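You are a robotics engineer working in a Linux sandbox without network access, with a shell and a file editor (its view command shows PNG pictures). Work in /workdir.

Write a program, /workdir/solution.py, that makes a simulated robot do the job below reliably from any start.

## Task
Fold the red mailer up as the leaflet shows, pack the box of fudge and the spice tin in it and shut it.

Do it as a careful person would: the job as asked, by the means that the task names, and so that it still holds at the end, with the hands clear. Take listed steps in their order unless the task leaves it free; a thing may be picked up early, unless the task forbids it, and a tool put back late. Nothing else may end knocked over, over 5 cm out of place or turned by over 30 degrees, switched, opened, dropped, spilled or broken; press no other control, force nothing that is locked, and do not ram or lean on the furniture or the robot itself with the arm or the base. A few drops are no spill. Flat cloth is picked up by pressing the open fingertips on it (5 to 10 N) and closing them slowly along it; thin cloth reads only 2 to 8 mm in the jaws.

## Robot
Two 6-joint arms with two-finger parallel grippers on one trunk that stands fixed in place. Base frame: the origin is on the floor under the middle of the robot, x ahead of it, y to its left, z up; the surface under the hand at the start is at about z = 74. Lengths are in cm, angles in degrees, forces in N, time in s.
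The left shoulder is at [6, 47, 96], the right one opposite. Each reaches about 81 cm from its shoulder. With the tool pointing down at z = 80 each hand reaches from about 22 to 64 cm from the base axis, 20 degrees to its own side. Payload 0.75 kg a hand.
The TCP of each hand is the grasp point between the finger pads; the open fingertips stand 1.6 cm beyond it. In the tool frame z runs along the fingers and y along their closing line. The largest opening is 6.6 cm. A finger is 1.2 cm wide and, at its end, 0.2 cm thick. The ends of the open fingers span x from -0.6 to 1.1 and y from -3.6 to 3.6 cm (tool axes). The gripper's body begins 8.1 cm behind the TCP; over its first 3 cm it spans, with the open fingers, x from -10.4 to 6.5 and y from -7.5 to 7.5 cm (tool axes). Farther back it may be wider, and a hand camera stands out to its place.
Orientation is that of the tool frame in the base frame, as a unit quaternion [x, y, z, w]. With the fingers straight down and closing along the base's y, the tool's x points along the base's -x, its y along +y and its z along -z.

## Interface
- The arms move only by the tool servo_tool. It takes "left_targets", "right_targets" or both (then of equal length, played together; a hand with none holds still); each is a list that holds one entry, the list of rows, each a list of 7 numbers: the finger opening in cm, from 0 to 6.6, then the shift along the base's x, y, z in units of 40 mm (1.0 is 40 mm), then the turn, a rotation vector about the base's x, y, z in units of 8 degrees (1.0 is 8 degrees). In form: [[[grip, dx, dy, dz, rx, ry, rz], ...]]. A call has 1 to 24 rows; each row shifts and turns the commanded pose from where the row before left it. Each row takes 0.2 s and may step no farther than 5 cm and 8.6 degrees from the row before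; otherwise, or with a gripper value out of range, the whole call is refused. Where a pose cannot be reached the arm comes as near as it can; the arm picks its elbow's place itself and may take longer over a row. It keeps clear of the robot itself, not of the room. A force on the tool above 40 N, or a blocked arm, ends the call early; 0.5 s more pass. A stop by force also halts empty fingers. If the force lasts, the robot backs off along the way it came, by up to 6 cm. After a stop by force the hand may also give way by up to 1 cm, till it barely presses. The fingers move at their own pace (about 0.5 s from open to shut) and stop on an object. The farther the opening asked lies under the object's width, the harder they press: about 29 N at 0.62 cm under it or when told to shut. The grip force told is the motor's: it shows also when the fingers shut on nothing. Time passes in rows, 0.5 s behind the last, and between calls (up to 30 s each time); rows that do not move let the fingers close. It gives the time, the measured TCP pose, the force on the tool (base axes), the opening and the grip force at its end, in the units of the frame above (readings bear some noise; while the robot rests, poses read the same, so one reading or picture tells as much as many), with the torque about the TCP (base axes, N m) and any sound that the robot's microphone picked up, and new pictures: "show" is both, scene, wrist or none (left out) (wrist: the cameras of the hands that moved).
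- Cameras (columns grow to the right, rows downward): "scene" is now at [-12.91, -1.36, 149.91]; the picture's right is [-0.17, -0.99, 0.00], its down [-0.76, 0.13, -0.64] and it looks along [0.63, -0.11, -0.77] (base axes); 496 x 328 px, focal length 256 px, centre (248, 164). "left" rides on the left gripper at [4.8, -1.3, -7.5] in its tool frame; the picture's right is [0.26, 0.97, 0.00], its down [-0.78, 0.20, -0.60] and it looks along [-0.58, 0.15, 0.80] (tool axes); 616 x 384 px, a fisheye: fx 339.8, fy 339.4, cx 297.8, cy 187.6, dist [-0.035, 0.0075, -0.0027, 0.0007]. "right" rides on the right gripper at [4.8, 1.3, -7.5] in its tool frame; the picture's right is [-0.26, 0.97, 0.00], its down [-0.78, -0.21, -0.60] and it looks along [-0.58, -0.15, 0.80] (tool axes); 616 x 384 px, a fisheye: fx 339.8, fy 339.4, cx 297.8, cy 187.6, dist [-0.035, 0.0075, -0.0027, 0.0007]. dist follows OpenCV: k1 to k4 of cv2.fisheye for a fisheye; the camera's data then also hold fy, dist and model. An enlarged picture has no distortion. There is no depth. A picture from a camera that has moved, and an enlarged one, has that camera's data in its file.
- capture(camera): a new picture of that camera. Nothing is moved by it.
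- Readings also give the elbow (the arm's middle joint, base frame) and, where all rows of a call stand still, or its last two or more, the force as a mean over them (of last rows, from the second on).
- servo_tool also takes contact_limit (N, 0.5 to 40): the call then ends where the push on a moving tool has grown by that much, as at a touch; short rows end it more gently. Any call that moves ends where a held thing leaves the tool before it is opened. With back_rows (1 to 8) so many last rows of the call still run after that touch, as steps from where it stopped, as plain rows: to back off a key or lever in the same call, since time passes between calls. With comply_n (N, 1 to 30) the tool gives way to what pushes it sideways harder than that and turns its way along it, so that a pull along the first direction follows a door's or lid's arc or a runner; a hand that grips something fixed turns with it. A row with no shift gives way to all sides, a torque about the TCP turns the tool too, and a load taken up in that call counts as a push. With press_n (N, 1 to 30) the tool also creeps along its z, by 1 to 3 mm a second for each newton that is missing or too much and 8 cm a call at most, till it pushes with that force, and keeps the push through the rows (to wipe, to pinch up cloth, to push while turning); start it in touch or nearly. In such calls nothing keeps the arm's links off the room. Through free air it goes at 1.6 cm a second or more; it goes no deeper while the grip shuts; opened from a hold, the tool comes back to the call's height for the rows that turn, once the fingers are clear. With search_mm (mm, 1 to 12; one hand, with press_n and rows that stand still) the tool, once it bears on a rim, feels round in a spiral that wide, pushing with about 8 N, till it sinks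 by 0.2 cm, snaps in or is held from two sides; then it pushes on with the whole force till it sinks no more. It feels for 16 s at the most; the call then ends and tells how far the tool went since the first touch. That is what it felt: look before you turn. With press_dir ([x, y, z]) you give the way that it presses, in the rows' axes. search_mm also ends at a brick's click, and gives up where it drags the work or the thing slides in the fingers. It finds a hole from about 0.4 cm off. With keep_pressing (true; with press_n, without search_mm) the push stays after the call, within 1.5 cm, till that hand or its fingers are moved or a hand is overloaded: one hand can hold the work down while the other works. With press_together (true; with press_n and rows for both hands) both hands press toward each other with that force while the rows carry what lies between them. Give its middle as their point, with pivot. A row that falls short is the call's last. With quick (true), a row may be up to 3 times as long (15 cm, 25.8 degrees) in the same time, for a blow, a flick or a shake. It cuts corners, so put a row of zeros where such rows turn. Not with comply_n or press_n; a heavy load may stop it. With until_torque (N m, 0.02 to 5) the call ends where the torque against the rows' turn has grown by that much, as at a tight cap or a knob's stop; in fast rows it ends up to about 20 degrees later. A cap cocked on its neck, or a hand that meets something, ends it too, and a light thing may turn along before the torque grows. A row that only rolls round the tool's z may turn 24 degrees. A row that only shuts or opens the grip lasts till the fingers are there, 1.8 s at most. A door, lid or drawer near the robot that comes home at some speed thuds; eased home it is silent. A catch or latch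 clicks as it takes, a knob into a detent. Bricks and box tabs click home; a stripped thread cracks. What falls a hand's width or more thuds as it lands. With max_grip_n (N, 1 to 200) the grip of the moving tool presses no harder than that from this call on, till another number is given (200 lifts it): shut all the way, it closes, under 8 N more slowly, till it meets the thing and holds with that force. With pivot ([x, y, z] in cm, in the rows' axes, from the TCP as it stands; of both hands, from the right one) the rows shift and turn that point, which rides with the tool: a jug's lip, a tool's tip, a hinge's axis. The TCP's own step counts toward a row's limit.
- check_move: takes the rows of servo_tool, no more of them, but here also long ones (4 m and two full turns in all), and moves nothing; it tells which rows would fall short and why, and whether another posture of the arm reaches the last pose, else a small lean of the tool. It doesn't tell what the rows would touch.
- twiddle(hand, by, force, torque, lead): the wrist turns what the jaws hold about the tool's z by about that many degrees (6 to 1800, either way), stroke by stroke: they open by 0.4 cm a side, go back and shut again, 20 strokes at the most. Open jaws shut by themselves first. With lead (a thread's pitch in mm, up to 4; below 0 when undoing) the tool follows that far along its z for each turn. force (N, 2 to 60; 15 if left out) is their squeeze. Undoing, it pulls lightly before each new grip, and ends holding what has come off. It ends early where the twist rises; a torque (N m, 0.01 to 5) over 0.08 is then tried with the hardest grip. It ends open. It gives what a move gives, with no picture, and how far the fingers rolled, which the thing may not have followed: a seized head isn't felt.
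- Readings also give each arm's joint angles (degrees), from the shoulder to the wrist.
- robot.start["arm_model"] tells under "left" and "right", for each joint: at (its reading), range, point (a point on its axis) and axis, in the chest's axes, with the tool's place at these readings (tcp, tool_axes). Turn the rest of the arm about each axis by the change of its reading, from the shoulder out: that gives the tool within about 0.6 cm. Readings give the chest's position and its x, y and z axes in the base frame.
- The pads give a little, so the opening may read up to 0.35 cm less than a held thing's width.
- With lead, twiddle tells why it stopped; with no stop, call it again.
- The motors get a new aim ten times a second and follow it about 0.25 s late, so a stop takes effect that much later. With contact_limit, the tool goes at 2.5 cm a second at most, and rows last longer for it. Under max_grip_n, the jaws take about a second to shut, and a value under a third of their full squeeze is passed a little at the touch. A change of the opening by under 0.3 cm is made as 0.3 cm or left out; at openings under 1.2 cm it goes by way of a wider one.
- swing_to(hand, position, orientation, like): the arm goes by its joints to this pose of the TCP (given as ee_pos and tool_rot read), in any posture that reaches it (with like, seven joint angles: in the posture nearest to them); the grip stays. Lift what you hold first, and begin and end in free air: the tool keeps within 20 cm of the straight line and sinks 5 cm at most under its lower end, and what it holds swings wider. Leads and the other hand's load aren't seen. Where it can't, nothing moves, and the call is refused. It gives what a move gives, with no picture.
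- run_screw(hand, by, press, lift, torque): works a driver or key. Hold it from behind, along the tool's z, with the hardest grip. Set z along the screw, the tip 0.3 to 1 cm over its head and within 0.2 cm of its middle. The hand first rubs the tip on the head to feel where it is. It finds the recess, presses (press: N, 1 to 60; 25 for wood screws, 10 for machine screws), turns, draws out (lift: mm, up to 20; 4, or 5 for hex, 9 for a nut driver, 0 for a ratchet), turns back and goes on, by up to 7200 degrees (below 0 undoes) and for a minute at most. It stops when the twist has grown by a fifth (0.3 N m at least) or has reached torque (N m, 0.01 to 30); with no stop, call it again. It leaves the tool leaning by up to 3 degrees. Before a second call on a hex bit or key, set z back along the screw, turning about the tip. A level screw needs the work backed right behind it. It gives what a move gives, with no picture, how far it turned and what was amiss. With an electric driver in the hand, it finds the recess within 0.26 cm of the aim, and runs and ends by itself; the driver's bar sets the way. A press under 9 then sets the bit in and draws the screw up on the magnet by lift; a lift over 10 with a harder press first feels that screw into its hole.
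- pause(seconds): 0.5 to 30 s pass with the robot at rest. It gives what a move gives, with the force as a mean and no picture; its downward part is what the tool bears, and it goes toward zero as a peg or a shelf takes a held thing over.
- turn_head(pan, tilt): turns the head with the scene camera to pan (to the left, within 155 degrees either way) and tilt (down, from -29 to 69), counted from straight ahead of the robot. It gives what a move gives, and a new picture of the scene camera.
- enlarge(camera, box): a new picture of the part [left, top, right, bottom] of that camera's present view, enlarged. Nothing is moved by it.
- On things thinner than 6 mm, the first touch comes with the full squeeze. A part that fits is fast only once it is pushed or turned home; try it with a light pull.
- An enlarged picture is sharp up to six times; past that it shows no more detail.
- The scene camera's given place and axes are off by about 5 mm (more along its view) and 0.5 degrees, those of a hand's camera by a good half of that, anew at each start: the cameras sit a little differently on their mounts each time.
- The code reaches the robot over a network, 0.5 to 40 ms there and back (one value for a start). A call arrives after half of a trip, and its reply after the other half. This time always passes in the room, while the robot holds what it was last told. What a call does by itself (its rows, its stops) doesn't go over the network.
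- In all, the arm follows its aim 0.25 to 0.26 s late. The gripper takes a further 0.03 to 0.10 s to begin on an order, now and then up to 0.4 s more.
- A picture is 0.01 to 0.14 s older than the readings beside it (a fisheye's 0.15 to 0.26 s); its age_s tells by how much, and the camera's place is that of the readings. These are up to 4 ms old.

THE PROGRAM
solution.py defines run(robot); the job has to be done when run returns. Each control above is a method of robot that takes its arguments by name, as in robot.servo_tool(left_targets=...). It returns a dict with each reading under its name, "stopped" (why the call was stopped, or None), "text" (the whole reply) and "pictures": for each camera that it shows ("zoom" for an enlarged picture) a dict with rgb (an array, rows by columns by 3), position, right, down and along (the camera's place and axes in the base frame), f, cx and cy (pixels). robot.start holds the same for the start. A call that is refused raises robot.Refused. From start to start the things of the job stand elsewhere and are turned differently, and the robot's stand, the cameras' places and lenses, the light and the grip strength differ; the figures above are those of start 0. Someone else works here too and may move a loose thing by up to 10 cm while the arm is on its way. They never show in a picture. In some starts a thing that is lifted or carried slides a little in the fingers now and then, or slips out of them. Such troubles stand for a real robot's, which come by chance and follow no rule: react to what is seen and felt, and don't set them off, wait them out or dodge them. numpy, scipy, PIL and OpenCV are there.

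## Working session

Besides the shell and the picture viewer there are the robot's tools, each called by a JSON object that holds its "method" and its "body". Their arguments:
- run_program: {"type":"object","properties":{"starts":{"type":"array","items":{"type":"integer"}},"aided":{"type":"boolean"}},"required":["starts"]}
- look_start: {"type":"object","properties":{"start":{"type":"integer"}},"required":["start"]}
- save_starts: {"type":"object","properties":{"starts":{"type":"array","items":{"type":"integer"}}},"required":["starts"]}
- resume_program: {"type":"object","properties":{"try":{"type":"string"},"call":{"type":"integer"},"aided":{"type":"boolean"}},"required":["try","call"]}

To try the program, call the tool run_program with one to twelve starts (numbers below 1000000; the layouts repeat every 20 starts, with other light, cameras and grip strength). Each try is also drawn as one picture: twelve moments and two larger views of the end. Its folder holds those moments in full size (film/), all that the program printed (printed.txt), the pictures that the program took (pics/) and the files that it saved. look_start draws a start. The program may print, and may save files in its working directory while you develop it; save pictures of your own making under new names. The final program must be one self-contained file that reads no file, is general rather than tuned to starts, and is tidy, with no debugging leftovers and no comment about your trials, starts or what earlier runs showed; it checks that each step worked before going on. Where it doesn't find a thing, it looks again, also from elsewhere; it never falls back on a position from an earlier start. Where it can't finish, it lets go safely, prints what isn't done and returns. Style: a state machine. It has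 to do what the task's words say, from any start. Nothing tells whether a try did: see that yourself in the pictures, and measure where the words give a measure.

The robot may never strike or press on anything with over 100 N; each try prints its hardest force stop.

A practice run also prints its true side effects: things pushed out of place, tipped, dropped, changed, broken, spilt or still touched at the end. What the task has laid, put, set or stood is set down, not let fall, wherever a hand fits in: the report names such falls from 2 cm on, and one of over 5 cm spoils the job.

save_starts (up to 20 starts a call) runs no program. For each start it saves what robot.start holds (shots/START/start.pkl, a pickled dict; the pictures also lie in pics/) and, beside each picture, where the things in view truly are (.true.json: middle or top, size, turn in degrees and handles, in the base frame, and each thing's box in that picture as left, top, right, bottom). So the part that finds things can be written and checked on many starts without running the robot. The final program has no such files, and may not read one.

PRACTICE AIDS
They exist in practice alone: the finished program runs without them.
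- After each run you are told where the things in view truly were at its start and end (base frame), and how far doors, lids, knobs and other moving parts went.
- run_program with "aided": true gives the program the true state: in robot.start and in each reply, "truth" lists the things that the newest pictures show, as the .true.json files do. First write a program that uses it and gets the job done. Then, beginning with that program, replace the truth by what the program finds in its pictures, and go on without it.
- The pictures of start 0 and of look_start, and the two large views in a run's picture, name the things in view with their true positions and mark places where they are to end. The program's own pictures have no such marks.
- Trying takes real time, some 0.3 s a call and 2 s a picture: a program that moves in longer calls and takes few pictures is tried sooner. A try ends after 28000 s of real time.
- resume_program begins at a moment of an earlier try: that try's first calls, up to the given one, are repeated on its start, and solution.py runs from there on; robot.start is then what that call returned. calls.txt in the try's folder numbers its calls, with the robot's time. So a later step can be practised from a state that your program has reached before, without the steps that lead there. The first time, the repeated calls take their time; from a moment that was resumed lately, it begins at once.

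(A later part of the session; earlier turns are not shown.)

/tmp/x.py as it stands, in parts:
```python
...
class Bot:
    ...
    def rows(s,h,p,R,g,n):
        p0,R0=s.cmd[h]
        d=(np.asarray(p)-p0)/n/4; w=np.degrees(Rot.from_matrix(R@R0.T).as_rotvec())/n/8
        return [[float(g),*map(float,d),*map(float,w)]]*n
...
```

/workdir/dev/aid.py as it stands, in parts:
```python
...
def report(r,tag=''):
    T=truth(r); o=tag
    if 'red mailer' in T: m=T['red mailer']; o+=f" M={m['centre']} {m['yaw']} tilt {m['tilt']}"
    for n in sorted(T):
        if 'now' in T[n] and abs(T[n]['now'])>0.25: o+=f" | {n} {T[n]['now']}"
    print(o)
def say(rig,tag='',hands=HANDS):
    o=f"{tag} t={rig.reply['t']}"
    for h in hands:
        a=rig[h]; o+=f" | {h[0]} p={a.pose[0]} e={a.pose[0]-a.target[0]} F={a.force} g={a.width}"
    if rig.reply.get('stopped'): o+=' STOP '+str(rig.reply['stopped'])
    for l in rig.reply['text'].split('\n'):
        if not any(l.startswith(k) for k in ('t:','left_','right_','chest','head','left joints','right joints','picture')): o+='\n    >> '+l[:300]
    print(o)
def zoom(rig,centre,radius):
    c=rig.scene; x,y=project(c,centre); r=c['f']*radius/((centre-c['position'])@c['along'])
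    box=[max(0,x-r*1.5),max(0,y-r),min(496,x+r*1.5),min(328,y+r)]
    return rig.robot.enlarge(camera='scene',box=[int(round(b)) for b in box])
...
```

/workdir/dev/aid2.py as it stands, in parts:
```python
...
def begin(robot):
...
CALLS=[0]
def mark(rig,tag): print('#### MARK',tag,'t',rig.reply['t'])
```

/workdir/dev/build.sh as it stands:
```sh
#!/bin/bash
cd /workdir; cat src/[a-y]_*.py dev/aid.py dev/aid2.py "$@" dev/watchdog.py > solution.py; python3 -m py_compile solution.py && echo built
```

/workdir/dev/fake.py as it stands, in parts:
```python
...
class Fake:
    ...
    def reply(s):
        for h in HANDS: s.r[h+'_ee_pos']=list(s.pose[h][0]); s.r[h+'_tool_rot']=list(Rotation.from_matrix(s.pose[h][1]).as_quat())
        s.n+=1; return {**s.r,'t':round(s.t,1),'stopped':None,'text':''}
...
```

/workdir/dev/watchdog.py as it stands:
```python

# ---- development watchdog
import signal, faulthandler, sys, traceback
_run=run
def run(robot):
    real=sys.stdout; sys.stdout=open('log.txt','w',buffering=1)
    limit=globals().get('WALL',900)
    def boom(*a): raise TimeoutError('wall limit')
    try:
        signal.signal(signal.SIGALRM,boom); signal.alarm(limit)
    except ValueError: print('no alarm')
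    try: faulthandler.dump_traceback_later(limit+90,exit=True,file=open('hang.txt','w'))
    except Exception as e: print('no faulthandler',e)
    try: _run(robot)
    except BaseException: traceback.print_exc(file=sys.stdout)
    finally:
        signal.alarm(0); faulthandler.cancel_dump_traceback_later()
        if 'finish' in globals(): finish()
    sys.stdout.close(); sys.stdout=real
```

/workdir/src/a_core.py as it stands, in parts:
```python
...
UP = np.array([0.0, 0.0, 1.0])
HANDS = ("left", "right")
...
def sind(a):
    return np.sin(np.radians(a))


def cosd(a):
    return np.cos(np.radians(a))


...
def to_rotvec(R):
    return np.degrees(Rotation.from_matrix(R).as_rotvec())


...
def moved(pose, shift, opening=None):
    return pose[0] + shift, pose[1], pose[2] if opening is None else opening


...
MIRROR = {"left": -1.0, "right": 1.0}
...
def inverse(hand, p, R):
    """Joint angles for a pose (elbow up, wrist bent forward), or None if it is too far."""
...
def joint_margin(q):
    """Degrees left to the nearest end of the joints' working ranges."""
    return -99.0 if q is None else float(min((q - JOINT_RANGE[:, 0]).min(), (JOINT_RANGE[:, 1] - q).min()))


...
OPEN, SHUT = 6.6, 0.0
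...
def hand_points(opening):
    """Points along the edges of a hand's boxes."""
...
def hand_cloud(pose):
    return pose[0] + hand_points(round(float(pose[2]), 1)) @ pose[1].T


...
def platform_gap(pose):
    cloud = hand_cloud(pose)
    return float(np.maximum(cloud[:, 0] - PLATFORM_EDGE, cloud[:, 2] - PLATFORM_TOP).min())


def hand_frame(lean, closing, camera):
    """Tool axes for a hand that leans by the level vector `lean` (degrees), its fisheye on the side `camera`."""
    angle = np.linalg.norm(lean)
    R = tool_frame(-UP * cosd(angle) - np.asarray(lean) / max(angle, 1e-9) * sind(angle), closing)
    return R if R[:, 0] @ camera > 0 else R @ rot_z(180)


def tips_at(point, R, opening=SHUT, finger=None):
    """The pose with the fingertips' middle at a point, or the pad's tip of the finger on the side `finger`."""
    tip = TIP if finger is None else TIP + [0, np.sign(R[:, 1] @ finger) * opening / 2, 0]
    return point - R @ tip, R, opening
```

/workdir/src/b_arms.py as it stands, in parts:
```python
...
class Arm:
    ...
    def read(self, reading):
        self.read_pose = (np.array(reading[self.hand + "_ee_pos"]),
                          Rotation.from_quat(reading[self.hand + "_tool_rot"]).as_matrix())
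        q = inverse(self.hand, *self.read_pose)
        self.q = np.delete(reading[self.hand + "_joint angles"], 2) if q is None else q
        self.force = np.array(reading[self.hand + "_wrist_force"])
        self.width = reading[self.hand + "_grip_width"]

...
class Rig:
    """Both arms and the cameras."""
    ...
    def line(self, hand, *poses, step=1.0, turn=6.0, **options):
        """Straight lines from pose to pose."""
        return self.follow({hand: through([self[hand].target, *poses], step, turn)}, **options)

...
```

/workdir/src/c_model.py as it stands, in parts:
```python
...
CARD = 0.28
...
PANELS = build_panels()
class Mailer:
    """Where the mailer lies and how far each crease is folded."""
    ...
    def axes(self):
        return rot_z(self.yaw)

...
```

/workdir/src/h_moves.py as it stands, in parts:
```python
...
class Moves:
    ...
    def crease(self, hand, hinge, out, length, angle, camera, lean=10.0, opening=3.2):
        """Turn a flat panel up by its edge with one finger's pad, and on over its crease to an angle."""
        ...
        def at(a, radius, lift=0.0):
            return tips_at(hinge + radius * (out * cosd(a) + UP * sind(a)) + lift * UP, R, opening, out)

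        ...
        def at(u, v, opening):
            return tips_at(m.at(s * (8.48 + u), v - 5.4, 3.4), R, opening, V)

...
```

```bash
cd /workdir && cat runs/012_start0/log.txt; echo ------; cat runs/012_start13/log.txt; tail -12 runs/012_start0/calls.txt | cut -c1-260; tail -12 runs/012_start13/calls.txt | cut -c1-260
```

```text
calibrated {'left': np.int64(4), 'right': np.int64(4)} 1.0 [(array([-0.56, -0.75,  0.97,  2.7 , -2.76,  1.1 ]), array([-0.22,  0.09, -0.17,  0.41,  0.28, -0.01])), (array([-0.18,  0.28, -0.3 , -0.74,  0.89,  2.27]), array([-0.22,  0.21,  0.21,  0.4 , -0.06, -0.01]))] 37.23205139671829 13.597455412879512 -60.855849337179144
slid t=33.4 | l p=[34.47 24.26 85.76] e=[0. 0. 0.] F=[-0.4  0.6 -2.5] g=0.0 | r p=[ 34.85 -13.64  84.42] e=[0. 0. 0.] F=[-0.3  0.4 -2.5] g=0.0
    >> stops so far: 1, the hardest at 42 N
   slid M=[36.2, 9.9, 74.2] -68.0 tilt 0
slid t=45.0 | l p=[34.94 24.53 85.86] e=[0. 0. 0.] F=[ 0.3  0.5 -2. ] g=0.0 | r p=[ 34.84 -14.24  84.48] e=[0. 0. 0.] F=[ 0.4 -0.7 -2.9] g=0.0
    >> stops so far: 1, the hardest at 42 N
   slid M=[32.2, 5.1, 74.2] -78.0 tilt 0
#### MARK placed t 50.9
held t=56.5 | l p=[30.78 32.27 95.23] e=[-0.08  0.06 -0.  ] F=[ 1.5 -1.  -0.6] g=0.0 | r p=[37.6  -1.08 75.68] e=[0. 0. 0.] F=[-1.4 -5.1 20.2] g=0.0
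    >> stops so far: 1, the hardest at 42 N
   held M=[32.4, 5.4, 74.1] -78.0 tilt 0
Traceback (most recent call last):
  File "solution.py", line 813, in run
    try: _run(robot)
         ~~~~^^^^^^^
  File "solution.py", line 797, in run
    J.crease('left',m.at(-4.5,-5.4,CARD/2),-V,6.5,174,U,lean=6,opening=OPEN); J.note('front'); mark(rig,'front')
    ~~~~~~~~^^^^^^^^^^^^^^^^^^^^^^^^^^^^^^^^^^^^^^^^^^^^^^^^^^^^^^^^^^^^^^^^
  File "solution.py", line 676, in crease
    self.come_down({hand: at(0, length + 0.8, -CARD / 2)})
    ~~~~~~~~~~~~~~^^^^^^^^^^^^^^^^^^^^^^^^^^^^^^^^^^^^^^^^
  File "solution.py", line 613, in come_down
    ways[hand] = self.rig[hand].joint_way(high) + through([high, moved(pose, UP * (above + 1))], 2.5)
                 ~~~~~~~~~~~~~~~~~~~~~~~~^^^^^^
  File "solution.py", line 273, in joint_way
    a, b = self.goal + self.zero, self.solve(*pose[:2]) + self.zero
                                  ~~~~~~~~~~^^^^^^^^^^^
  File "solution.py", line 268, in solve
    raise Trouble(f"the {self.hand} hand cannot reach {np.round(p, 1)}")
<run_path>.Trouble: the left hand cannot reach [22.   8.1 84.6]
------
calibrated {'left': np.int64(5), 'right': np.int64(5)} 1.1 [(array([ 0.48,  0.54, -0.38, -2.72,  3.32, -0.12]), array([ 0.03, -0.15,  0.07, -0.2 ,  0.32,  0.02])), (array([ 1.88,  0.57, -0.57, -3.2 ,  0.48, -2.08]), array([ 0.29,  0.  ,  0.17,  0.08, -0.12, -1.36]))] 32.53103063341249 9.117998092024006 -49.99942342986197
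slid t=34.4 | l p=[52.22 16.55 84.25] e=[0. 0. 0.] F=[-0.4 -0.8 -1.5] g=0.0 | r p=[ 35.05 -13.77  83.9 ] e=[0. 0. 0.] F=[-0.2  0.6 -3.7] g=0.0
   slid M=[35.8, 5.2, 74.2] -83.0 tilt 0
slid t=45.2 | l p=[34.99 24.21 85.77] e=[0. 0. 0.] F=[ 0.3  0.  -1.4] g=0.0 | r p=[ 34.49 -14.16  84.71] e=[0. 0. 0.] F=[ 0.7 -0.1 -1.8] g=0.0
   slid M=[34.0, 5.1, 74.2] -88.0 tilt 0
#### MARK placed t 51.1
held t=56.7 | l p=[30.8  32.06 95.25] e=[-0.09  0.16  0.01] F=[ 2.  -0.8 -1.1] g=0.0 | r p=[38.1  -1.76 75.79] e=[0. 0. 0.] F=[-2.2 -5.1 20.4] g=0.0
   held M=[34.2, 5.4, 74.1] -88.0 tilt 0
creased t=65.5 | l p=[32.55  9.96 76.11] e=[0. 0. 0.] F=[1.3 0.6 9.9] g=6.58 | r p=[38.5  -1.96 75.81] e=[0. 0. 0.] F=[-1.2 -3.8  4.2] g=0.0 STOP stopped in row 17 (left hand): the force on the tool passed its limit at 44 N (the readings are from after the stop); the commanded pose is now the measured one
    >> stops so far: 1, the hardest at 44 N
    >> stopped in row 17 (left hand): the force on the tool passed its limit at 44 N (the readings are from after the stop); the commanded pose is now the measured one
   creased M=[34.7, 5.2, 74.1] -88.0 tilt 0
front t=69.0 | l p=[28.96 10.14 85.46] e=[0. 0. 0.] F=[ 0.7  0.1 -2.9] g=6.56 | r p=[38.49 -1.93 75.83] e=[-0.01  0.03  0.02] F=[-0.7 -1.3  0. ] g=0.0
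    >> stops so far: 1, the hardest at 44 N
   front M=[34.7, 5.2, 74.1] -88.0 tilt 0
#### MARK front t 69.0
pinched t=78.0 | l p=[29.12 11.01 79.01] e=[0.03 0.02 0.01] F=[ 2.  -3.5 -1.5] g=0.3 | r p=[38.47 -1.9  75.85] e=[-0.03  0.06  0.04] F=[-0.1  0.1 -0.2] g=0.0
    >> stops so far: 1, the hardest at 44 N
   pinched M=[34.7, 5.2, 74.1] -88.0 tilt 0
front ear t=82.0 | l p=[29.92 16.99 85.59] e=[0. 0. 0.] F=[ 0.3 -0.7 -1.8] g=3.85 | r p=[38.46 -1.9  75.85] e=[-0.04  0.07  0.04] F=[ 0.2 -0.5  0.5] g=0.0
    >> stops so far: 1, the hardest at 44 N
   front ear M=[34.7, 5.2, 74.1] -88.0 tilt 0
creased t=96.3 | l p=[41.88  9.04 76.6 ] e=[-0.11 -0.04 -0.03] F=[-1.   1.1  1.1] g=3.14 | r p=[38.43 -1.88 75.84] e=[-0.07  0.09  0.03] F=[-0.6 -0.1  0.5] g=0.0
    >> stops so far: 1, the hardest at 44 N
   creased M=[34.7, 4.7, 74.2] -88.0 tilt 0 | back ear L 0.3
back ear t=99.9 | l p=[41.64 15.14 85.61] e=[0. 0. 0.] F=[ 0.  -0.9 -1.9] g=3.14 | r p=[38.42 -1.88 75.83] e=[-0.08  0.09  0.02] F=[ 0.1 -0.1  0. ] g=0.0
    >> stops so far: 1, the hardest at 44 N
   back ear M=[34.7, 4.7, 74.2] -88.0 tilt 0 | back ear L 0.3
#### MARK ears t 99.9
17 37.1 s servo_tool
18 38.8 s servo_tool
19 40.5 s servo_tool
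20 43.5 s servo_tool
21 45.0 s servo_tool
22 45.0 s enlarge
23 46.0 s servo_tool
24 50.9 s servo_tool
25 53.6 s servo_tool
26 54.7 s servo_tool
27 56.5 s servo_tool
28 56.5 s enlarge
41 78.0 s enlarge
42 80.6 s servo_tool
43 82.0 s servo_tool
44 82.0 s enlarge
45 86.0 s servo_tool
46 87.2 s servo_tool
47 92.0 s servo_tool
48 96.3 s servo_tool
49 96.3 s enlarge
50 98.7 s servo_tool
51 99.9 s servo_tool
52 100.0 s enlarge
```

View /workdir/runs/012_start13/film.png

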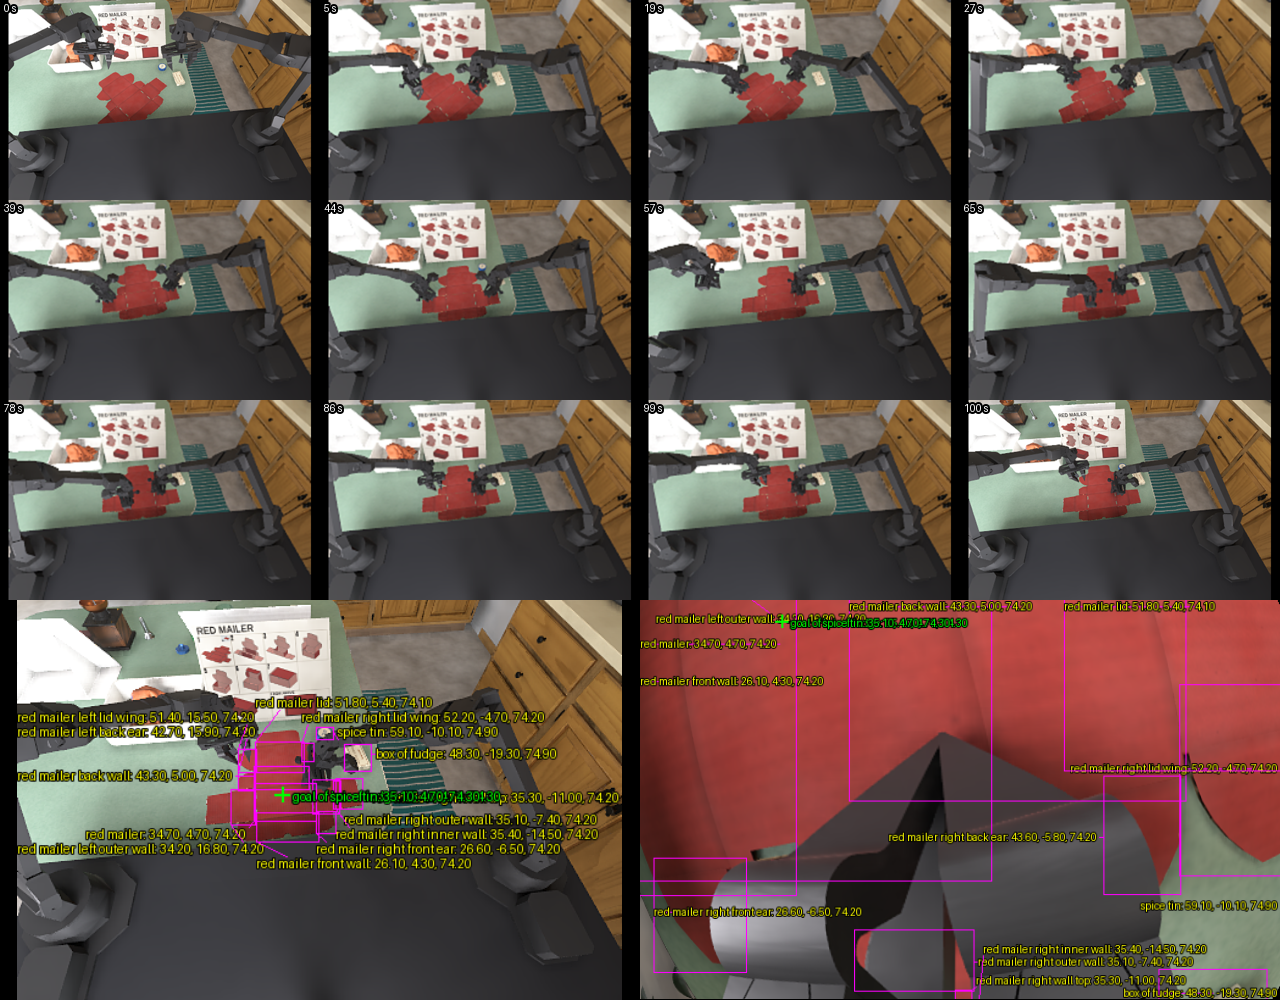

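```bash
cd /workdir && cat >> dev/aid2.py <<'EOF'
_call=Rig.call
def _logged(self,tool,**a):
    r=_call(self,tool,**a); CALLS[0]+=1
    odd=[l for l in r.get('text','').split('\n') if l.strip() and not any(l.startswith(k) for k in ('t:','left_','right_','chest','head','left joints','right joints','picture','stops so far'))]
    if odd or globals().get('VERBOSE'):
        hs=[h for h in HANDS if h+'_targets' in a]
        print(f"   [{tool} t={r.get('t')} rows={len(a[hs[0]+'_targets'][0]) if hs else 0}]",*[f"{h[0]} tips={self[h].tips} F={self[h].force} g={self[h].width}" for h in hs],*['\n      >> '+l[:400] for l in odd])
    return r
Rig.call=_logged
EOF
python3 - <<'EOF'
import re
s=open('/workdir/dev/aid.py').read()
a=s.index("    for l in rig.reply['text']"); b=s.index("    print(o)\ndef zoom")
s=s[:a]+s[b:]
s=s.replace("    if rig.reply.get('stopped'): o+=' STOP '+str(rig.reply['stopped'])\n","")
open('/workdir/dev/aid.py','w').write(s)
EOF
cat > dev/e11.py <<'EOF'

WALL=1200; VERBOSE=1
def run(robot):
    rig,J=begin(robot)
    m=J.mailer; U,V,_=m.axes.T
    J.crease('left',m.at(-4.5,-5.4,CARD/2),-V,6.5,174,U,lean=6,opening=OPEN); J.note('front'); mark(rig,'front')
EOF
dev/build.sh dev/e11.py; sed -n 26,36p runs/012_start13/calls.txt; ls runs/012_start13
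```

```text
built
26 55.0 s servo_tool
27 56.7 s servo_tool
28 56.8 s enlarge
29 59.7 s servo_tool
30 60.7 s servo_tool
31 61.6 s servo_tool
32 65.5 s servo_tool
33 65.5 s enlarge
34 68.1 s servo_tool
35 69.0 s servo_tool
36 69.0 s enlarge
calls.txt
film
film.png
hang.txt
log.txt
pics
printed.txt
solution.py
```

{"method": "resume_program", "body": {"try": "012_start13", "call": 27, "aided": true}}

```text
start 13: the program ran to its end; ended at 69 s after 9 calls; force stops 1, the hardest at 43 N; side effects: none; picture: runs/013_start13/film.png
truly, at the start (base frame, cm): red mailer middle [33.2, 8.8, 74.1], turned -50.0 degrees; box of fudge middle [48.3, -19.3, 74.9], turned 10.0 degrees; red mailer inside top [33.5, 9.1, 74.3], turned -50.0 degrees; spice tin middle [59.1, -10.1, 74.9], turned -24.0 degrees; red mailer left back ear middle [32.8, 22.6, 74.1], turned to 0.0 degrees (shut 90.0, open 0.0); red mailer back wall middle [39.9, 14.4, 74.1], turned to -0.0 degrees (shut 90.0, open 0.0); red mailer left lid wing middle [40.0, 27.5, 74.1], turned to 0.0 degrees (shut 90.0, open 0.0); red mailer lid middle [46.4, 19.8, 74.1], turned to -0.0 degrees (shut 90.0, open 0.0); red mailer left outer wall middle [25.5, 18.2, 74.1], turned to -0.0 degrees (shut 90.0, open 0.0); red mailer right front ear middle [33.5, -5.0, 74.1], turned to -0.0 degrees (shut 90.0, open 0.0); red mailer left wall top middle [23.2, 20.9, 74.1], turned to 0.0 degrees (shut 90.0, open 0.0); red mailer tuck flap middle [52.6, 24.9, 74.1], turned to -0.0 degrees (shut 90.0, open 0.0); red mailer left inner wall middle [20.9, 23.6, 74.1], turned to 0.0 degrees (shut 90.0, open 0.0); red mailer right back ear middle [46.7, 5.9, 74.1], turned to 0.0 degrees (shut 90.0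, open 0.0); red mailer right wall top middle [43.2, -3.2, 74.1], turned to 0.0 degrees (shut 90.0, open 0.0); red mailer right inner wall middle [45.4, -6.0, 74.1], turned to 0.0 degrees (shut 90.0, open 0.0)
truly, at the end (base frame, cm): red mailer middle [34.9, 5.1, 74.1], turned -88.0 degrees; box of fudge middle [48.3, -19.3, 74.9], turned 10.0 degrees; red mailer inside top [35.3, 5.2, 74.3], turned -88.0 degrees; spice tin middle [59.1, -10.1, 74.9], turned -24.0 degrees; red mailer right back ear middle [43.8, -5.4, 74.2], turned to 0.0 degrees (shut 90.0, open 0.0); red mailer right outer wall middle [35.4, -7.0, 74.2], turned to 0.1 degrees (shut 90.0, open 0.0); red mailer back wall middle [43.5, 5.5, 74.2], turned to 0.0 degrees (shut 90.0, open 0.0); red mailer right wall top middle [35.5, -10.5, 74.2], turned to -0.0 degrees (shut 90.0, open 0.0); red mailer right inner wall middle [35.7, -14.1, 74.2], turned to 0.0 degrees (shut 90.0, open 0.0); red mailer front wall middle [26.3, 4.8, 74.2], turned to 0.0 degrees (shut 90.0, open 0.0); red mailer right front ear middle [26.8, -6.1, 74.2], turned to 0.0 degrees (shut 90.0, open 0.0); red mailer left front ear middle [25.9, 15.7, 74.2], turned to 0.0 degrees (shut 90.0, open 0.0); red mailer right lid wing middle [52.4, -4.2, 74.2], turned to 0.0 degrees (shut 90.0, open 0.0); red mailer left outer wall middle [34.4, 17.2, 74.2], turned to 0.1 degrees (shut 90.0, open 0.0); red mailer lid middle [52.0, 5.9, 74.2], turned to -0.0 degrees (shut 90.0, open 0.0); red mailer left wall top middle [34.2, 20.8, 74.2], turned to -0.1 degrees (shut 90.0, open 0.0)
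truly, parts that move: red mailer left back ear turns from 90 (shut) to 0 (open) degrees: 0 at the start, 0 to 0.1 on the way, 0 at the end; red mailer back wall turns from 90 (shut) to 0 (open) degrees: -0 at the start, -0 to -0 on the way, 0 at the end; red mailer left lid wing turns from 90 (shut) to 0 (open) degrees: 0 at the start, 0 to 0 on the way, 0 at the end; red mailer lid turns from 90 (shut) to 0 (open) degrees: -0 at the start, -0 to -0 on the way, -0 at the end; red mailer left outer wall turns from 90 (shut) to 0 (open) degrees: -0 at the start, -0 to 0.1 on the way, 0.1 at the end; red mailer right front ear turns from 90 (shut) to 0 (open) degrees: -0 at the start, -0 to -0 on the way, 0 at the end; red mailer left wall top turns from 90 (shut) to 0 (open) degrees: 0 at the start, -0.1 to 0 on the way, -0.1 at the end; red mailer tuck flap turns from 90 (shut) to 0 (open) degrees: -0 at the start, -0 to -0 on the way, 0 at the end
```

```bash
cd /workdir && cat runs/013_start13/log.txt
```

```text
   resumed M=[34.2, 5.4, 74.1] -88.0 tilt 0
   [servo_tool t=59.7 rows=12] l tips=[24.47  9.59 76.19] F=[ 0.2 -0.6  1. ] g=6.56
   [servo_tool t=60.9 rows=3] l tips=[24.66  9.47 75.17] F=[-2.7  3.9  5.1] g=6.56
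   [servo_tool t=61.6 rows=20] l tips=[24.69  9.38 75.17] F=[-2.4  2.8  6.5] g=6.56 
      >> left hand out of reach, approached as far as the arm can: row 1 (row 1: the arm would meet the robot's body; short by 0.5 cm and 1.0 degrees)
   [servo_tool t=65.3 rows=20] l tips=[32.31  9.46 74.57] F=[ 1.3 -0.7  5. ] g=6.58 
      >> stopped in row 16 (left hand): the force on the tool passed its limit at 43 N (the readings are from after the stop); the commanded pose is now the measured one
creased t=65.3 | l p=[32.16  9.69 76.16] e=[0. 0. 0.] F=[ 1.3 -0.7  5. ] g=6.58 | r p=[38.65 -2.03 75.81] e=[0. 0. 0.] F=[-2.3 -3.2  5.8] g=0.0
   creased M=[34.8, 5.1, 74.1] -88.0 tilt 0
   [servo_tool t=68.1 rows=11] l tips=[29.36  9.72 81.77] F=[ 0.6 -0.2 -2. ] g=6.56
   [servo_tool t=69.0 rows=2] l tips=[29.2   9.82 84.  ] F=[ 0.   0.3 -1.4] g=6.56
front t=69.0 | l p=[29.04 10.05 85.59] e=[0. 0. 0.] F=[ 0.   0.3 -1.4] g=6.56 | r p=[38.65 -2.01 75.85] e=[0.   0.02 0.04] F=[-1.5 -0.4  0.3] g=0.0
   front M=[34.9, 5.1, 74.1] -88.0 tilt 0
#### MARK front t 69.0
```

```bash
cd /workdir && cat dev/top.py && python3 - <<'EOF'
import json,glob
for s in range(20):
    T={}
    for f in glob.glob(f'shots/{s}/pics/*.true.json'):
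        d=json.load(open(f)); d=d if isinstance(d,list) else d.get('things',d)
        for t in d: T[t['name']]=t
    print(s,*[f"{n.split()[-1]} {T[n]['centre'][:2]} {T[n]['yaw']}" for n in ('red mailer','box of fudge','spice tin') if n in T], [n for n in T if 'mailer' not in n and n not in ('box of fudge','spice tin')])
EOF
ls pics | head -30
```

```text
import glob
tiles=[]
for s in range(20):
    st=pickle.load(open(f'/workdir/shots/{s}/start.pkl','rb')); pic=st['pictures']['scene']
    T=json.load(open(f'/workdir/shots/{s}/pics/000_scene.true.json')); T=T if isinstance(T,list) else T.get('things',T); T={t['name']:t for t in T}
    k=3.0; xs=np.arange(90,5,-1/k); ys=np.arange(60,-45,-1/k); X,Y=np.meshgrid(xs,ys,indexing='ij')
    xy=project(pic,np.stack([X,Y,np.full_like(X,74)],-1)); im=cv2.remap(pic['rgb'][...,::-1].copy(),xy[...,0].astype('f4'),xy[...,1].astype('f4'),cv2.INTER_CUBIC)
    px=lambda p:(int((60-p[1])*k),int((90-p[0])*k))
    m=T['red mailer']; M=Rz(m['yaw'])[:2,:2]
    for n,p in PANELS.items(): cv2.polylines(im,[np.array([px(m['centre'][:2]+M@q) for q in np.array(p[3])])],True,(0,255,255),1)
    for h in SIDE: cv2.circle(im,px(SHOULDER[h]),int(60*k),(255,128,0),1)
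    for n in ('box of fudge','spice tin'):
        if n in T: cv2.circle(im,px(T[n]['centre']),8,(255,0,255),1)
    cv2.line(im,px((5,0)),px((90,0)),(255,255,255),1)
    cv2.putText(im,str(s),(3,15),0,0.6,(0,255,255),2); tiles.append(im)
    print(s,m['centre'][:2],m['yaw'],[(T[n]['centre'][:2],T[n]['yaw'],T[n]['size']) for n in ('box of fudge','spice tin') if n in T],m['size'])
cv2.imwrite('/tmp/top.png',np.vstack([np.hstack(tiles[i:i+5]) for i in range(0,20,5)]))
0 mailer [37.1, 13.8] -60.0 fudge [46.4, -17.6] 20.0 tin [61.3, -19.2] -130.0 []
1 mailer [23.4, 22.7] -88.0 fudge [49.4, -10.2] 63.0 tin [46.8, 4.1] -145.0 []
2 mailer [42.0, 14.8] -66.0 fudge [36.7, -13.6] 39.0 tin [66.1, -13.9] 101.0 []
3 mailer [40.9, 19.2] -68.0 fudge [36.0, -2.6] 10.0 tin [60.9, -5.5] -155.0 []
4 mailer [24.3, 5.7] -100.0 fudge [46.7, -13.1] 52.0 tin [35.0, -18.5] -111.0 []
5 mailer [30.0, 9.6] -55.0 fudge [42.2, -18.6] -20.0 tin [54.0, -5.1] -6.0 []
6 mailer [23.8, 14.0] -87.0 fudge [40.4, -4.8] 109.0 tin [52.3, -6.3] -115.0 []
7 mailer [35.7, 18.1] -80.0 fudge [60.3, -8.1] -101.0 tin [40.7, -13.2] -173.0 []
8 mailer [28.2, -2.3] -119.0 fudge [24.6, -32.7] 44.0 tin [42.5, -28.7] 133.0 []
9 mailer [35.1, 18.1] -123.0 fudge [41.1, -9.7] 100.0 tin [53.4, -7.6] -18.0 []
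10 mailer [33.0, 22.6] -88.0 fudge [44.4, -1.9] -110.0 tin [53.8, -3.9] 113.0 []
11 mailer [42.8, 9.5] -170.0 fudge [45.7, -31.1] -58.0 tin [49.4, -21.6] 179.0 []
12 mailer [41.3, 19.9] -156.0 fudge [25.4, -4.3] -11.0 tin [43.0, -20.5] -81.0 []
13 mailer [33.2, 8.8] -50.0 fudge [48.3, -19.3] 10.0 tin [59.1, -10.1] -24.0 []
14 mailer [25.1, 3.9] -88.0 fudge [39.0, -13.5] -132.0 tin [53.9, -14.8] 173.0 []
15 mailer [26.7, 21.4] -89.0 fudge [33.9, -5.0] 44.0 tin [52.4, 3.9] 64.0 []
16 mailer [29.9, 19.6] -69.0 fudge [51.1, -2.8] -153.0 tin [48.5, -12.3] -79.0 []
17 mailer [38.2, 24.4] -82.0 fudge [34.9, -10.7] 18.0 tin [47.6, -8.2] -31.0 []
18 mailer [34.2, 13.7] -103.0 fudge [38.4, -12.9] -23.0 tin [53.7, -12.4] 63.0 []
19 mailer [28.2, 21.5] -79.0 fudge [31.6, -6.5] -3.0 tin [50.5, -0.5] 63.0 []
all0.png
all1.png
leaf.png
leaf2.png
m.png
rect.png
w.png
```

```bash
cd /workdir && cat > /tmp/top2.py <<'EOF'
import pickle,json,glob
exec(open('/workdir/src/a_core.py').read()); exec(open('/workdir/src/c_model.py').read())
def proj(c,P):
    d=P-np.array(c['position']); z=d@np.array(c['along'])
    return np.stack([c['cx']+c['f']*(d@np.array(c['right']))/z,c['cy']+c['f']*(d@np.array(c['down']))/z],-1)
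tiles=[]
for s in range(20):
    st=pickle.load(open(f'/workdir/shots/{s}/start.pkl','rb')); pic=st['pictures']['scene']
    T=json.load(open(f'/workdir/shots/{s}/pics/000_scene.true.json')); T=T if isinstance(T,list) else T.get('things',T); T={t['name']:t for t in T}
    k=3.0; xs=np.arange(90,5,-1/k); ys=np.arange(60,-45,-1/k); X,Y=np.meshgrid(xs,ys,indexing='ij')
    xy=proj(pic,np.stack([X,Y,np.full_like(X,74)],-1)); im=cv2.remap(pic['rgb'][...,::-1].copy(),xy[...,0].astype('f4'),xy[...,1].astype('f4'),cv2.INTER_CUBIC)
    px=lambda p:(int((60-p[1])*k),int((90-p[0])*k))
    m=T['red mailer']
    for mm,col in ((Mailer(*m['centre'][:2],m['yaw']),(0,255,255)),(Mailer(36,6,-90),(255,255,255))):
        for n,p in PANELS.items(): cv2.polylines(im,[np.array([px(mm.at(*q)) for q in p[3]])],True,col,1)
    cv2.line(im,px((17,60)),px((17,-45)),(255,0,255),1)
    cv2.putText(im,str(s),(3,15),0,0.6,(0,255,255),2); tiles.append(im)
cv2.imwrite('/tmp/top.png',np.vstack([np.hstack(tiles[i:i+5]) for i in range(0,20,5)]))
EOF
python3 /tmp/top2.py
```

```text
(no output)
```

View /tmp/top.png

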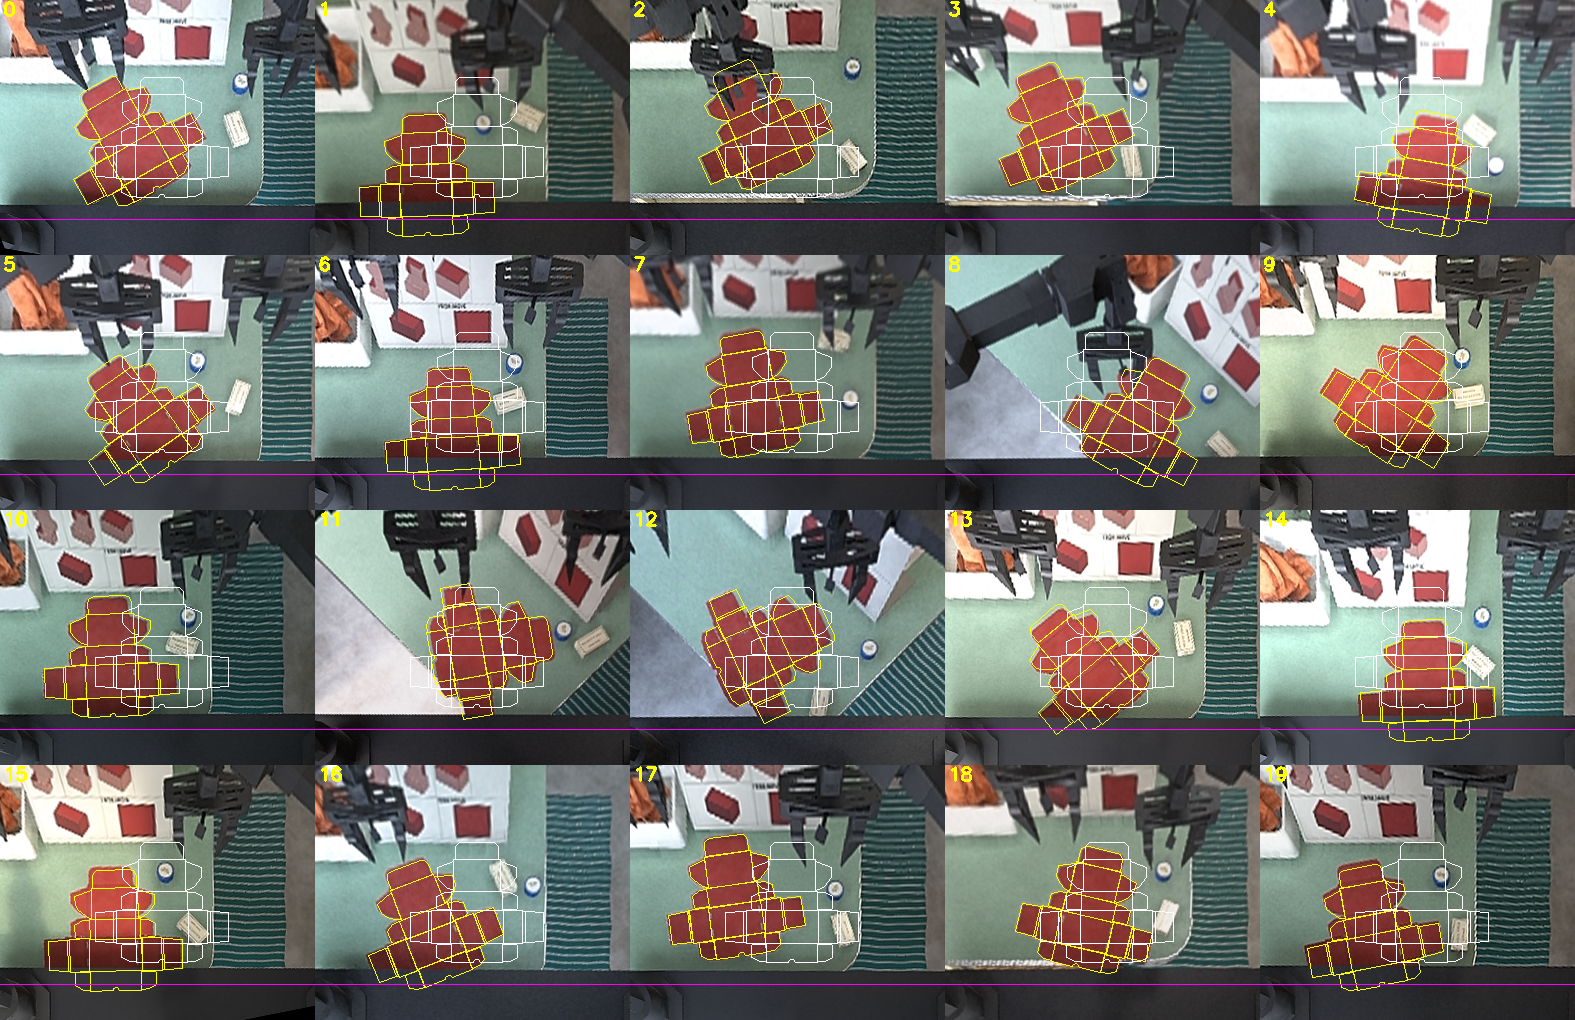

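```bash
cd /workdir && cat > dev/e12.py <<'EOF'

WALL=900
import re
def run(robot):
    rig=Rig(robot); rng=np.random.default_rng(1); out=[]
    for it in range(4000):
        if len(out)>=170: break
        h=HANDS[it%2]; s=-MIRROR[h]; a=rng.uniform(0,360); b=rng.uniform(0,360); lean=rng.choice([0,5,10,20,35,50])
        if it%3==0: a=180+rng.normal()*10; b=rng.choice([0,180])+rng.normal()*15; lean=rng.uniform(0,12)
        R=hand_frame(lean*np.array([cosd(a),sind(a),0]),[cosd(b),sind(b),0],[-sind(b),cosd(b),0])
        z=74+rng.choice([0,0,0,1,2,3,5]); y=s*rng.uniform(0,25)
        xs=np.arange(45,5,-0.1); g=[platform_gap(tips_at(np.array([x,y,z]),R,OPEN)) for x in xs]
        x0=xs[np.argmax(np.array(g)<0)] if min(g)<0 else 22.0
        if min(g)>2.5: continue
        P=[tips_at(np.array([x,y,z]),R,OPEN) for x in x0+5-0.4*np.arange(22)]
        if min(joint_margin(inverse(h,*p[:2])) for p in P)<4: continue
        p0,R0=rig[h].read_pose; rows=[]
        for p,Rr,_ in [moved(P[0],UP*12)]+P:
            rows.append([6.6,*((p-p0)/4),*(to_rotvec(Rr@R0.T)/8)]); p0,R0=p,Rr
        t=robot.check_move(**{h+'_targets':[[[float(x) for x in r] for r in rows]]})['text']
        if len(out)<4: print(t[:700])
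        out.append((h,P,t))
    pickle.dump(out,open('/workdir/dev/plat.pkl','wb'))
EOF
dev/build.sh dev/e12.py
```

```text
built
```

{"method": "run_program", "body": {"starts": [13]}}

```text
start 13: the program ran to its end; ended at 6 s after 170 calls; force stops 0; side effects: none; picture: runs/014_start13/film.png
truly, at the start (base frame, cm): red mailer middle [33.2, 8.8, 74.1], turned -50.0 degrees; box of fudge middle [48.3, -19.3, 74.9], turned 10.0 degrees; red mailer inside top [33.5, 9.1, 74.3], turned -50.0 degrees; spice tin middle [59.1, -10.1, 74.9], turned -24.0 degrees; red mailer left back ear middle [32.8, 22.6, 74.1], turned to 0.0 degrees (shut 90.0, open 0.0); red mailer back wall middle [39.9, 14.4, 74.1], turned to -0.0 degrees (shut 90.0, open 0.0); red mailer left lid wing middle [40.0, 27.5, 74.1], turned to 0.0 degrees (shut 90.0, open 0.0); red mailer lid middle [46.4, 19.8, 74.1], turned to -0.0 degrees (shut 90.0, open 0.0); red mailer left outer wall middle [25.5, 18.2, 74.1], turned to -0.0 degrees (shut 90.0, open 0.0); red mailer right front ear middle [33.5, -5.0, 74.1], turned to -0.0 degrees (shut 90.0, open 0.0); red mailer left wall top middle [23.2, 20.9, 74.1], turned to 0.0 degrees (shut 90.0, open 0.0); red mailer tuck flap middle [52.6, 24.9, 74.1], turned to -0.0 degrees (shut 90.0, open 0.0); red mailer left inner wall middle [20.9, 23.6, 74.1], turned to 0.0 degrees (shut 90.0, open 0.0); red mailer right back ear middle [46.7, 5.9, 74.1], turned to 0.0 degrees (shut 90.0, open 0.0); red mailer right wall top middle [43.2, -3.2, 74.1], turned to 0.0 degrees (shut 90.0, open 0.0); red mailer right inner wall middle [45.4, -6.0, 74.1], turned to 0.0 degrees (shut 90.0, open 0.0)
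truly, at the end (base frame, cm): red mailer middle [33.2, 8.8, 74.1], turned -50.0 degrees; box of fudge middle [48.3, -19.3, 74.9], turned 10.0 degrees; red mailer inside top [33.5, 9.1, 74.3], turned -50.0 degrees; spice tin middle [59.1, -10.1, 74.9], turned -24.0 degrees; red mailer left back ear middle [32.8, 22.6, 74.1], turned to 0.0 degrees (shut 90.0, open 0.0); red mailer back wall middle [39.9, 14.4, 74.1], turned to -0.0 degrees (shut 90.0, open 0.0); red mailer left lid wing middle [40.0, 27.5, 74.1], turned to 0.0 degrees (shut 90.0, open 0.0); red mailer lid middle [46.4, 19.8, 74.1], turned to -0.0 degrees (shut 90.0, open 0.0); red mailer left outer wall middle [25.5, 18.2, 74.1], turned to -0.0 degrees (shut 90.0, open 0.0); red mailer right front ear middle [33.5, -5.0, 74.1], turned to -0.0 degrees (shut 90.0, open 0.0); red mailer left wall top middle [23.2, 20.9, 74.1], turned to 0.0 degrees (shut 90.0, open 0.0); red mailer tuck flap middle [52.6, 24.9, 74.1], turned to -0.0 degrees (shut 90.0, open 0.0); red mailer left inner wall middle [20.9, 23.6, 74.1], turned to 0.0 degrees (shut 90.0, open 0.0); red mailer right back ear middle [46.7, 5.9, 74.1], turned to 0.0 degrees (shut 90.0, open 0.0); red mailer right wall top middle [43.2, -3.2, 74.1], turned to 0.0 degrees (shut 90.0, open 0.0); red mailer right inner wall middle [45.4, -6.0, 74.1], turned to 0.0 degrees (shut 90.0, open 0.0)
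truly, parts that move: red mailer left back ear turns from 90 (shut) to 0 (open) degrees: 0 at the start, 0 to 0 on the way, 0 at the end; red mailer back wall turns from 90 (shut) to 0 (open) degrees: -0 at the start, -0 to -0 on the way, -0 at the end; red mailer left lid wing turns from 90 (shut) to 0 (open) degrees: 0 at the start, 0 to 0 on the way, 0 at the end; red mailer lid turns from 90 (shut) to 0 (open) degrees: -0 at the start, -0 to -0 on the way, -0 at the end; red mailer left outer wall turns from 90 (shut) to 0 (open) degrees: -0 at the start, -0 to -0 on the way, -0 at the end; red mailer right front ear turns from 90 (shut) to 0 (open) degrees: -0 at the start, -0 to -0 on the way, -0 at the end; red mailer left wall top turns from 90 (shut) to 0 (open) degrees: 0 at the start, 0 to 0 on the way, 0 at the end; red mailer tuck flap turns from 90 (shut) to 0 (open) degrees: -0 at the start, -0 to -0 on the way, -0 at the end
```

```bash
cd /workdir && head -c 1500 runs/014_start13/log.txt; cat > /tmp/pl.py <<'EOF'
import pickle,re
exec(open('/workdir/src/a_core.py').read())
np.set_printoptions(precision=2,suppress=True,linewidth=200)
D=pickle.load(open('/workdir/dev/plat.pkl','rb')); rows=[]
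for h,P,t in D:
    m=re.findall(r'row (\d+): ([^;]*);',t)
    k=[int(a) for a,b in m if 'body' in b]
    if not k: print('none',P[-1][0],platform_gap(P[-1]),t[:100]); continue
    k=min(k)-2
    p=P[max(k,0)]; c=hand_cloud(p); g=np.maximum(c[:,0]-17,c[:,2]-83.3); j=g.argmin()
    rows.append((k,platform_gap(p),p,c[j],hand_points(6.6)[j]))
rows.sort(key=lambda r:r[1])
for r in rows[::5]: print(r[0],round(r[1],2),r[3],r[4],r[2][1][:,2])
EOF
python3 /tmp/pl.py | tail -50
```

```text
left hand would fall short: row 15, 16, 17, 18, 19, 20, 21, 22, 23 (row 15: the arm would meet the robot's body; short by 0.7 cm and 0.0 degrees; no clear posture reaches the last pose from here; it does with the tool turned by [-7.0, 29.0, -2.0] degrees about the base axes)
right hand would fall short: row 2, 3, 4, 5, 6, 7, 8, 9, 10, 11, 12, 13, 14, 15, 16, 17, 18, 19, 20, 21, 22, 23 (row 2: joint 6 at its end (1 is at the shoulder); short by 10.2 cm and 1.0 degrees; no clear posture reaches the last pose from here; it does with the tool turned by [-5.0, 29.0, 3.0] degrees about the base axes)
right hand would fall short: row 14, 15, 16, 17, 18, 19, 20, 21, 22, 23 (row 14: the arm would meet the robot's body; short by 0.5 cm and 0.0 degrees; no clear posture reaches the last pose from here)
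left hand would fall short: row 14, 15, 16, 17, 18, 19, 20, 21, 22, 23 (row 14: the arm would meet the robot's body; short by 0.7 cm and 0.0 degrees; no clear posture reaches the last pose from here)
none [ 16.39 -19.04  75.61] -3.4993831911784667 right hand would fall short: row 1, 2, 3, 4, 5, 6, 7, 8, 9, 10, 11, 12, 13, 14, 15, 16, 17, 18, 19, 
none [17.36 -4.33 78.62] -2.779411350359121 right hand would fall short: row 1, 2, 3, 4, 5, 6, 7, 8, 9, 10, 11, 12, 13, 14, 15, 16, 17, 18, 19, 
none [17.94 11.05 75.62] -3.418782865297775 left hand would fall short: row 1, 2, 3, 4, 5, 6, 7, 8, 9, 10, 11, 12, 13, 14, 15, 16, 17, 18, 19, 2
none [24.53 -4.93 75.54] -1.1612022010314575 every row is in reach
none [25.16 12.54 75.56] -0.4757155750328934 every row is in reach
none [ 25.58 -15.2   75.57] -0.2253955467517983 right hand would fall short: row 1, 2, 3, 4, 5, 6, 7, 8, 9, 10, 11, 12, 13, 14, 15, 16, 17, 18, 19, 
none [ 31.73 -24.69  79.84] -3.4035290993984937 right hand would fall short: row 1, 2, 3, 4, 5, 6, 7, 8, 9, 10, 11, 12, 13, 14, 15, 16, 17, 18, 19, 
none [ 27.9  -23.14  78.26] -1.6119276030846947 right hand would fall short: row 1, 2, 3, 4, 5, 6, 7, 8, 9, 10, 11, 12, 13, 14, 15, 16, 17, 18, 19, 
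none [ 16.78 -20.71  77.36] -3.4560715903335772 right hand would fall short: row 1, 2, 3, 4, 5, 6, 7, 8, 9, 10, 11, 12, 13, 14, 15, 16, 17, 18, 19, 
none [ 26.93 -18.03  75.49] -1.231461541305947 right hand would fall short: row 1, 2, 3, 4, 5, 6, 7, 8, 9, 10, 11, 12, 13, 14, 15, 16, 17, 18, 19, 
none [ 25.31 -19.48  77.3 ] -2.754565386241575 right hand would fall short: row 2, 3, 4, 5, 6, 7, 8, 9, 10, 11, 12, 13, 14, 15, 16, 17, 18, 19, 20,
none [16.94 -6.76 75.61] -3.4899056426414994 right hand would fall short: row 1, 2, 3, 4, 5, 6, 7, 8, 9, 10, 11, 12, 13, 14, 15, 16, 17, 18, 19, 
none [25.58 -2.4  76.42] -2.964936668937 right hand would fall short: row 1, 2, 3, 4, 5, 6, 7, 8, 9, 10, 11, 12, 13, 14, 15, 16, 17, 18, 19, 
none [27.92 17.64 78.42] -0.9840696885051585 left hand would fall short: row 1, 2, 3, 4, 5, 6, 7, 8, 9, 10, 11, 12, 13, 14, 15, 16, 17, 18, 19, 2
none [18.9  -9.56 75.58] -3.409251603510514 right hand would fall short: row 1, 2, 3, 4, 5, 6, 7, 8, 9, 10, 11, 12, 13, 14, 15, 16, 17, 18, 19, 
none [28.25 18.1  77.42] -1.9843201837698246 left hand would fall short: row 1, 2, 3, 4, 5, 6, 7, 8, 9, 10, 11, 12, 13, 14, 15, 16, 17, 18, 19, 2
none [19.63 14.82 80.5 ] -2.1416478829272627 left hand would fall short: row 1, 2, 3, 4, 5, 6, 7, 8, 9, 10, 11, 12, 13, 14, 15, 16, 17, 18, 19, 2
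none [ 17.91 -20.88  76.61] -3.0175403158947205 right hand would fall short: row 1, 2, 3, 4, 5, 6, 7, 8, 9, 10, 11, 12, 13, 14, 15, 16, 17, 18, 19, 
none [19.41 -3.79 77.61] -2.9618929761347346 right hand would fall short: row 1, 2, 3, 4, 5, 6, 7, 8, 9, 10, 11, 12, 13, 14, 15, 16, 17, 18, 19, 
none [25.78 17.17 77.07] -3.450243105236554 left hand would fall short: row 1, 2, 3, 4, 5, 6, 7, 8, 9, 10, 11, 12, 13, 14, 15, 16, 17, 18, 19, 2
none [16.63 -9.86 80.55] -2.5487095429732847 right hand would fall short: row 1, 2, 3, 4, 5, 6, 7, 8, 9, 10, 11, 12, 13, 14, 15, 16, 17, 18, 19, 
17 -1.88 [15.12 -9.12 74.15] [-12.    2.4 -13.5] [ 0.71 -0.28 -0.64]
17 -1.05 [15.95  1.05 81.65] [-12.    -2.4  -10.23] [ 0.47  0.33 -0.82]
14 -0.63 [16.36 -1.39 82.67] [-12.   -2.4  -8.6] [ 0.51 -0.27 -0.82]
14 -0.42 [16.32 -2.68 82.88] [-2.3  7.5 -7.6] [ 0.08 -0.33 -0.94]
13 -0.27 [ 16.73 -15.09  75.76] [-0.55  3.75  1.6 ] [-0.75  0.15 -0.64]
13 -0.25 [16.72 15.7  83.05] [ 2.85  5.6  -3.2 ] [-0.34  0.06 -0.94]
13 -0.24 [16.76 14.15 82.8 ] [-2.3 -7.5 -7.6] [ 0.05 -0.17 -0.98]
13 -0.23 [ 16.77 -27.85  82.39] [-2.35  5.6  -3.2 ] [-0.34  0.04 -0.94]
13 -0.22 [ 16.78 -15.85  82.2 ] [ 2.15 -5.   -1.4 ] [ 0.01 -0.09 -1.  ]
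13 -0.2 [16.8  21.46 82.01] [ 2.85 -5.6  -3.2 ] [-0.03 -0.08 -1.  ]
13 -0.1 [ 16.71 -18.04  83.2 ] [ 2.3 -7.5 -7.6] [ 0.  0. -1.]
13 -0.02 [16.73  1.93 83.28] [ 2.85  5.6  -3.2 ] [ 0.09 -0.01 -1.  ]
12 0.06 [ 17.03 -25.39  83.36] [ 2.3  7.5 -8.9] [ 0.12  0.06 -0.99]
12 0.11 [17.11 16.07 80.87] [ 2.3  7.5 -7.6] [-0.12 -0.56 -0.82]
12 0.12 [17.12 16.96 82.9 ] [ 2.85  5.6  -3.2 ] [-0.19 -0.54 -0.82]
12 0.14 [17.14 11.63 80.83] [-2.35 -5.6  -3.2 ] [-0.35 -0.46 -0.82]
12 0.15 [17.15  3.73 76.88] [-0.55  3.75  1.6 ] [-0.71 -0.29 -0.64]
12 0.16 [17.16 24.81 77.94] [1.05 3.75 1.6 ] [-0.63 -0.44 -0.64]
12 0.17 [17.17 24.71 82.97] [ 2.85  5.6  -5.4 ] [ 0.02 -0.17 -0.98]
12 0.17 [17.17  6.9  82.39] [ 2.3 -7.5 -7.6] [ 0.1   0.01 -0.99]
12 0.19 [17.19  7.6  82.3 ] [ 2.3 -7.5 -7.6] [ 0.11 -0.01 -0.99]
12 0.19 [ 17.19 -20.04  81.94] [-1.65  5.   -1.4 ] [ 0.01  0.   -1.  ]
12 0.2 [17.2  17.37 82.28] [-2.35  5.6  -3.2 ] [-0.08 -0.33 -0.94]
11 0.41 [15.59  2.35 83.71] [ 2.3 -7.5 -7.6] [ 0.17  0.03 -0.98]
11 0.46 [17.32 16.88 83.76] [-0.77  7.5  -7.6 ] [ 0.12 -0.12 -0.98]
11 0.52 [16.    0.62 83.82] [ 2.3 -7.5 -7.6] [ 0.05 -0.01 -1.  ]
11 0.54 [17.54 21.31 82.  ] [ 2.85 -5.6  -5.4 ] [ 0. -0. -1.]
11 0.55 [ 17.55 -24.87  82.69] [ 2.85  5.6  -5.4 ] [ 0.19  0.05 -0.98]
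11 0.58 [ 17.58 -25.98  82.56] [-2.35  5.6  -5.4 ] [ 0.08  0.03 -1.  ]
```

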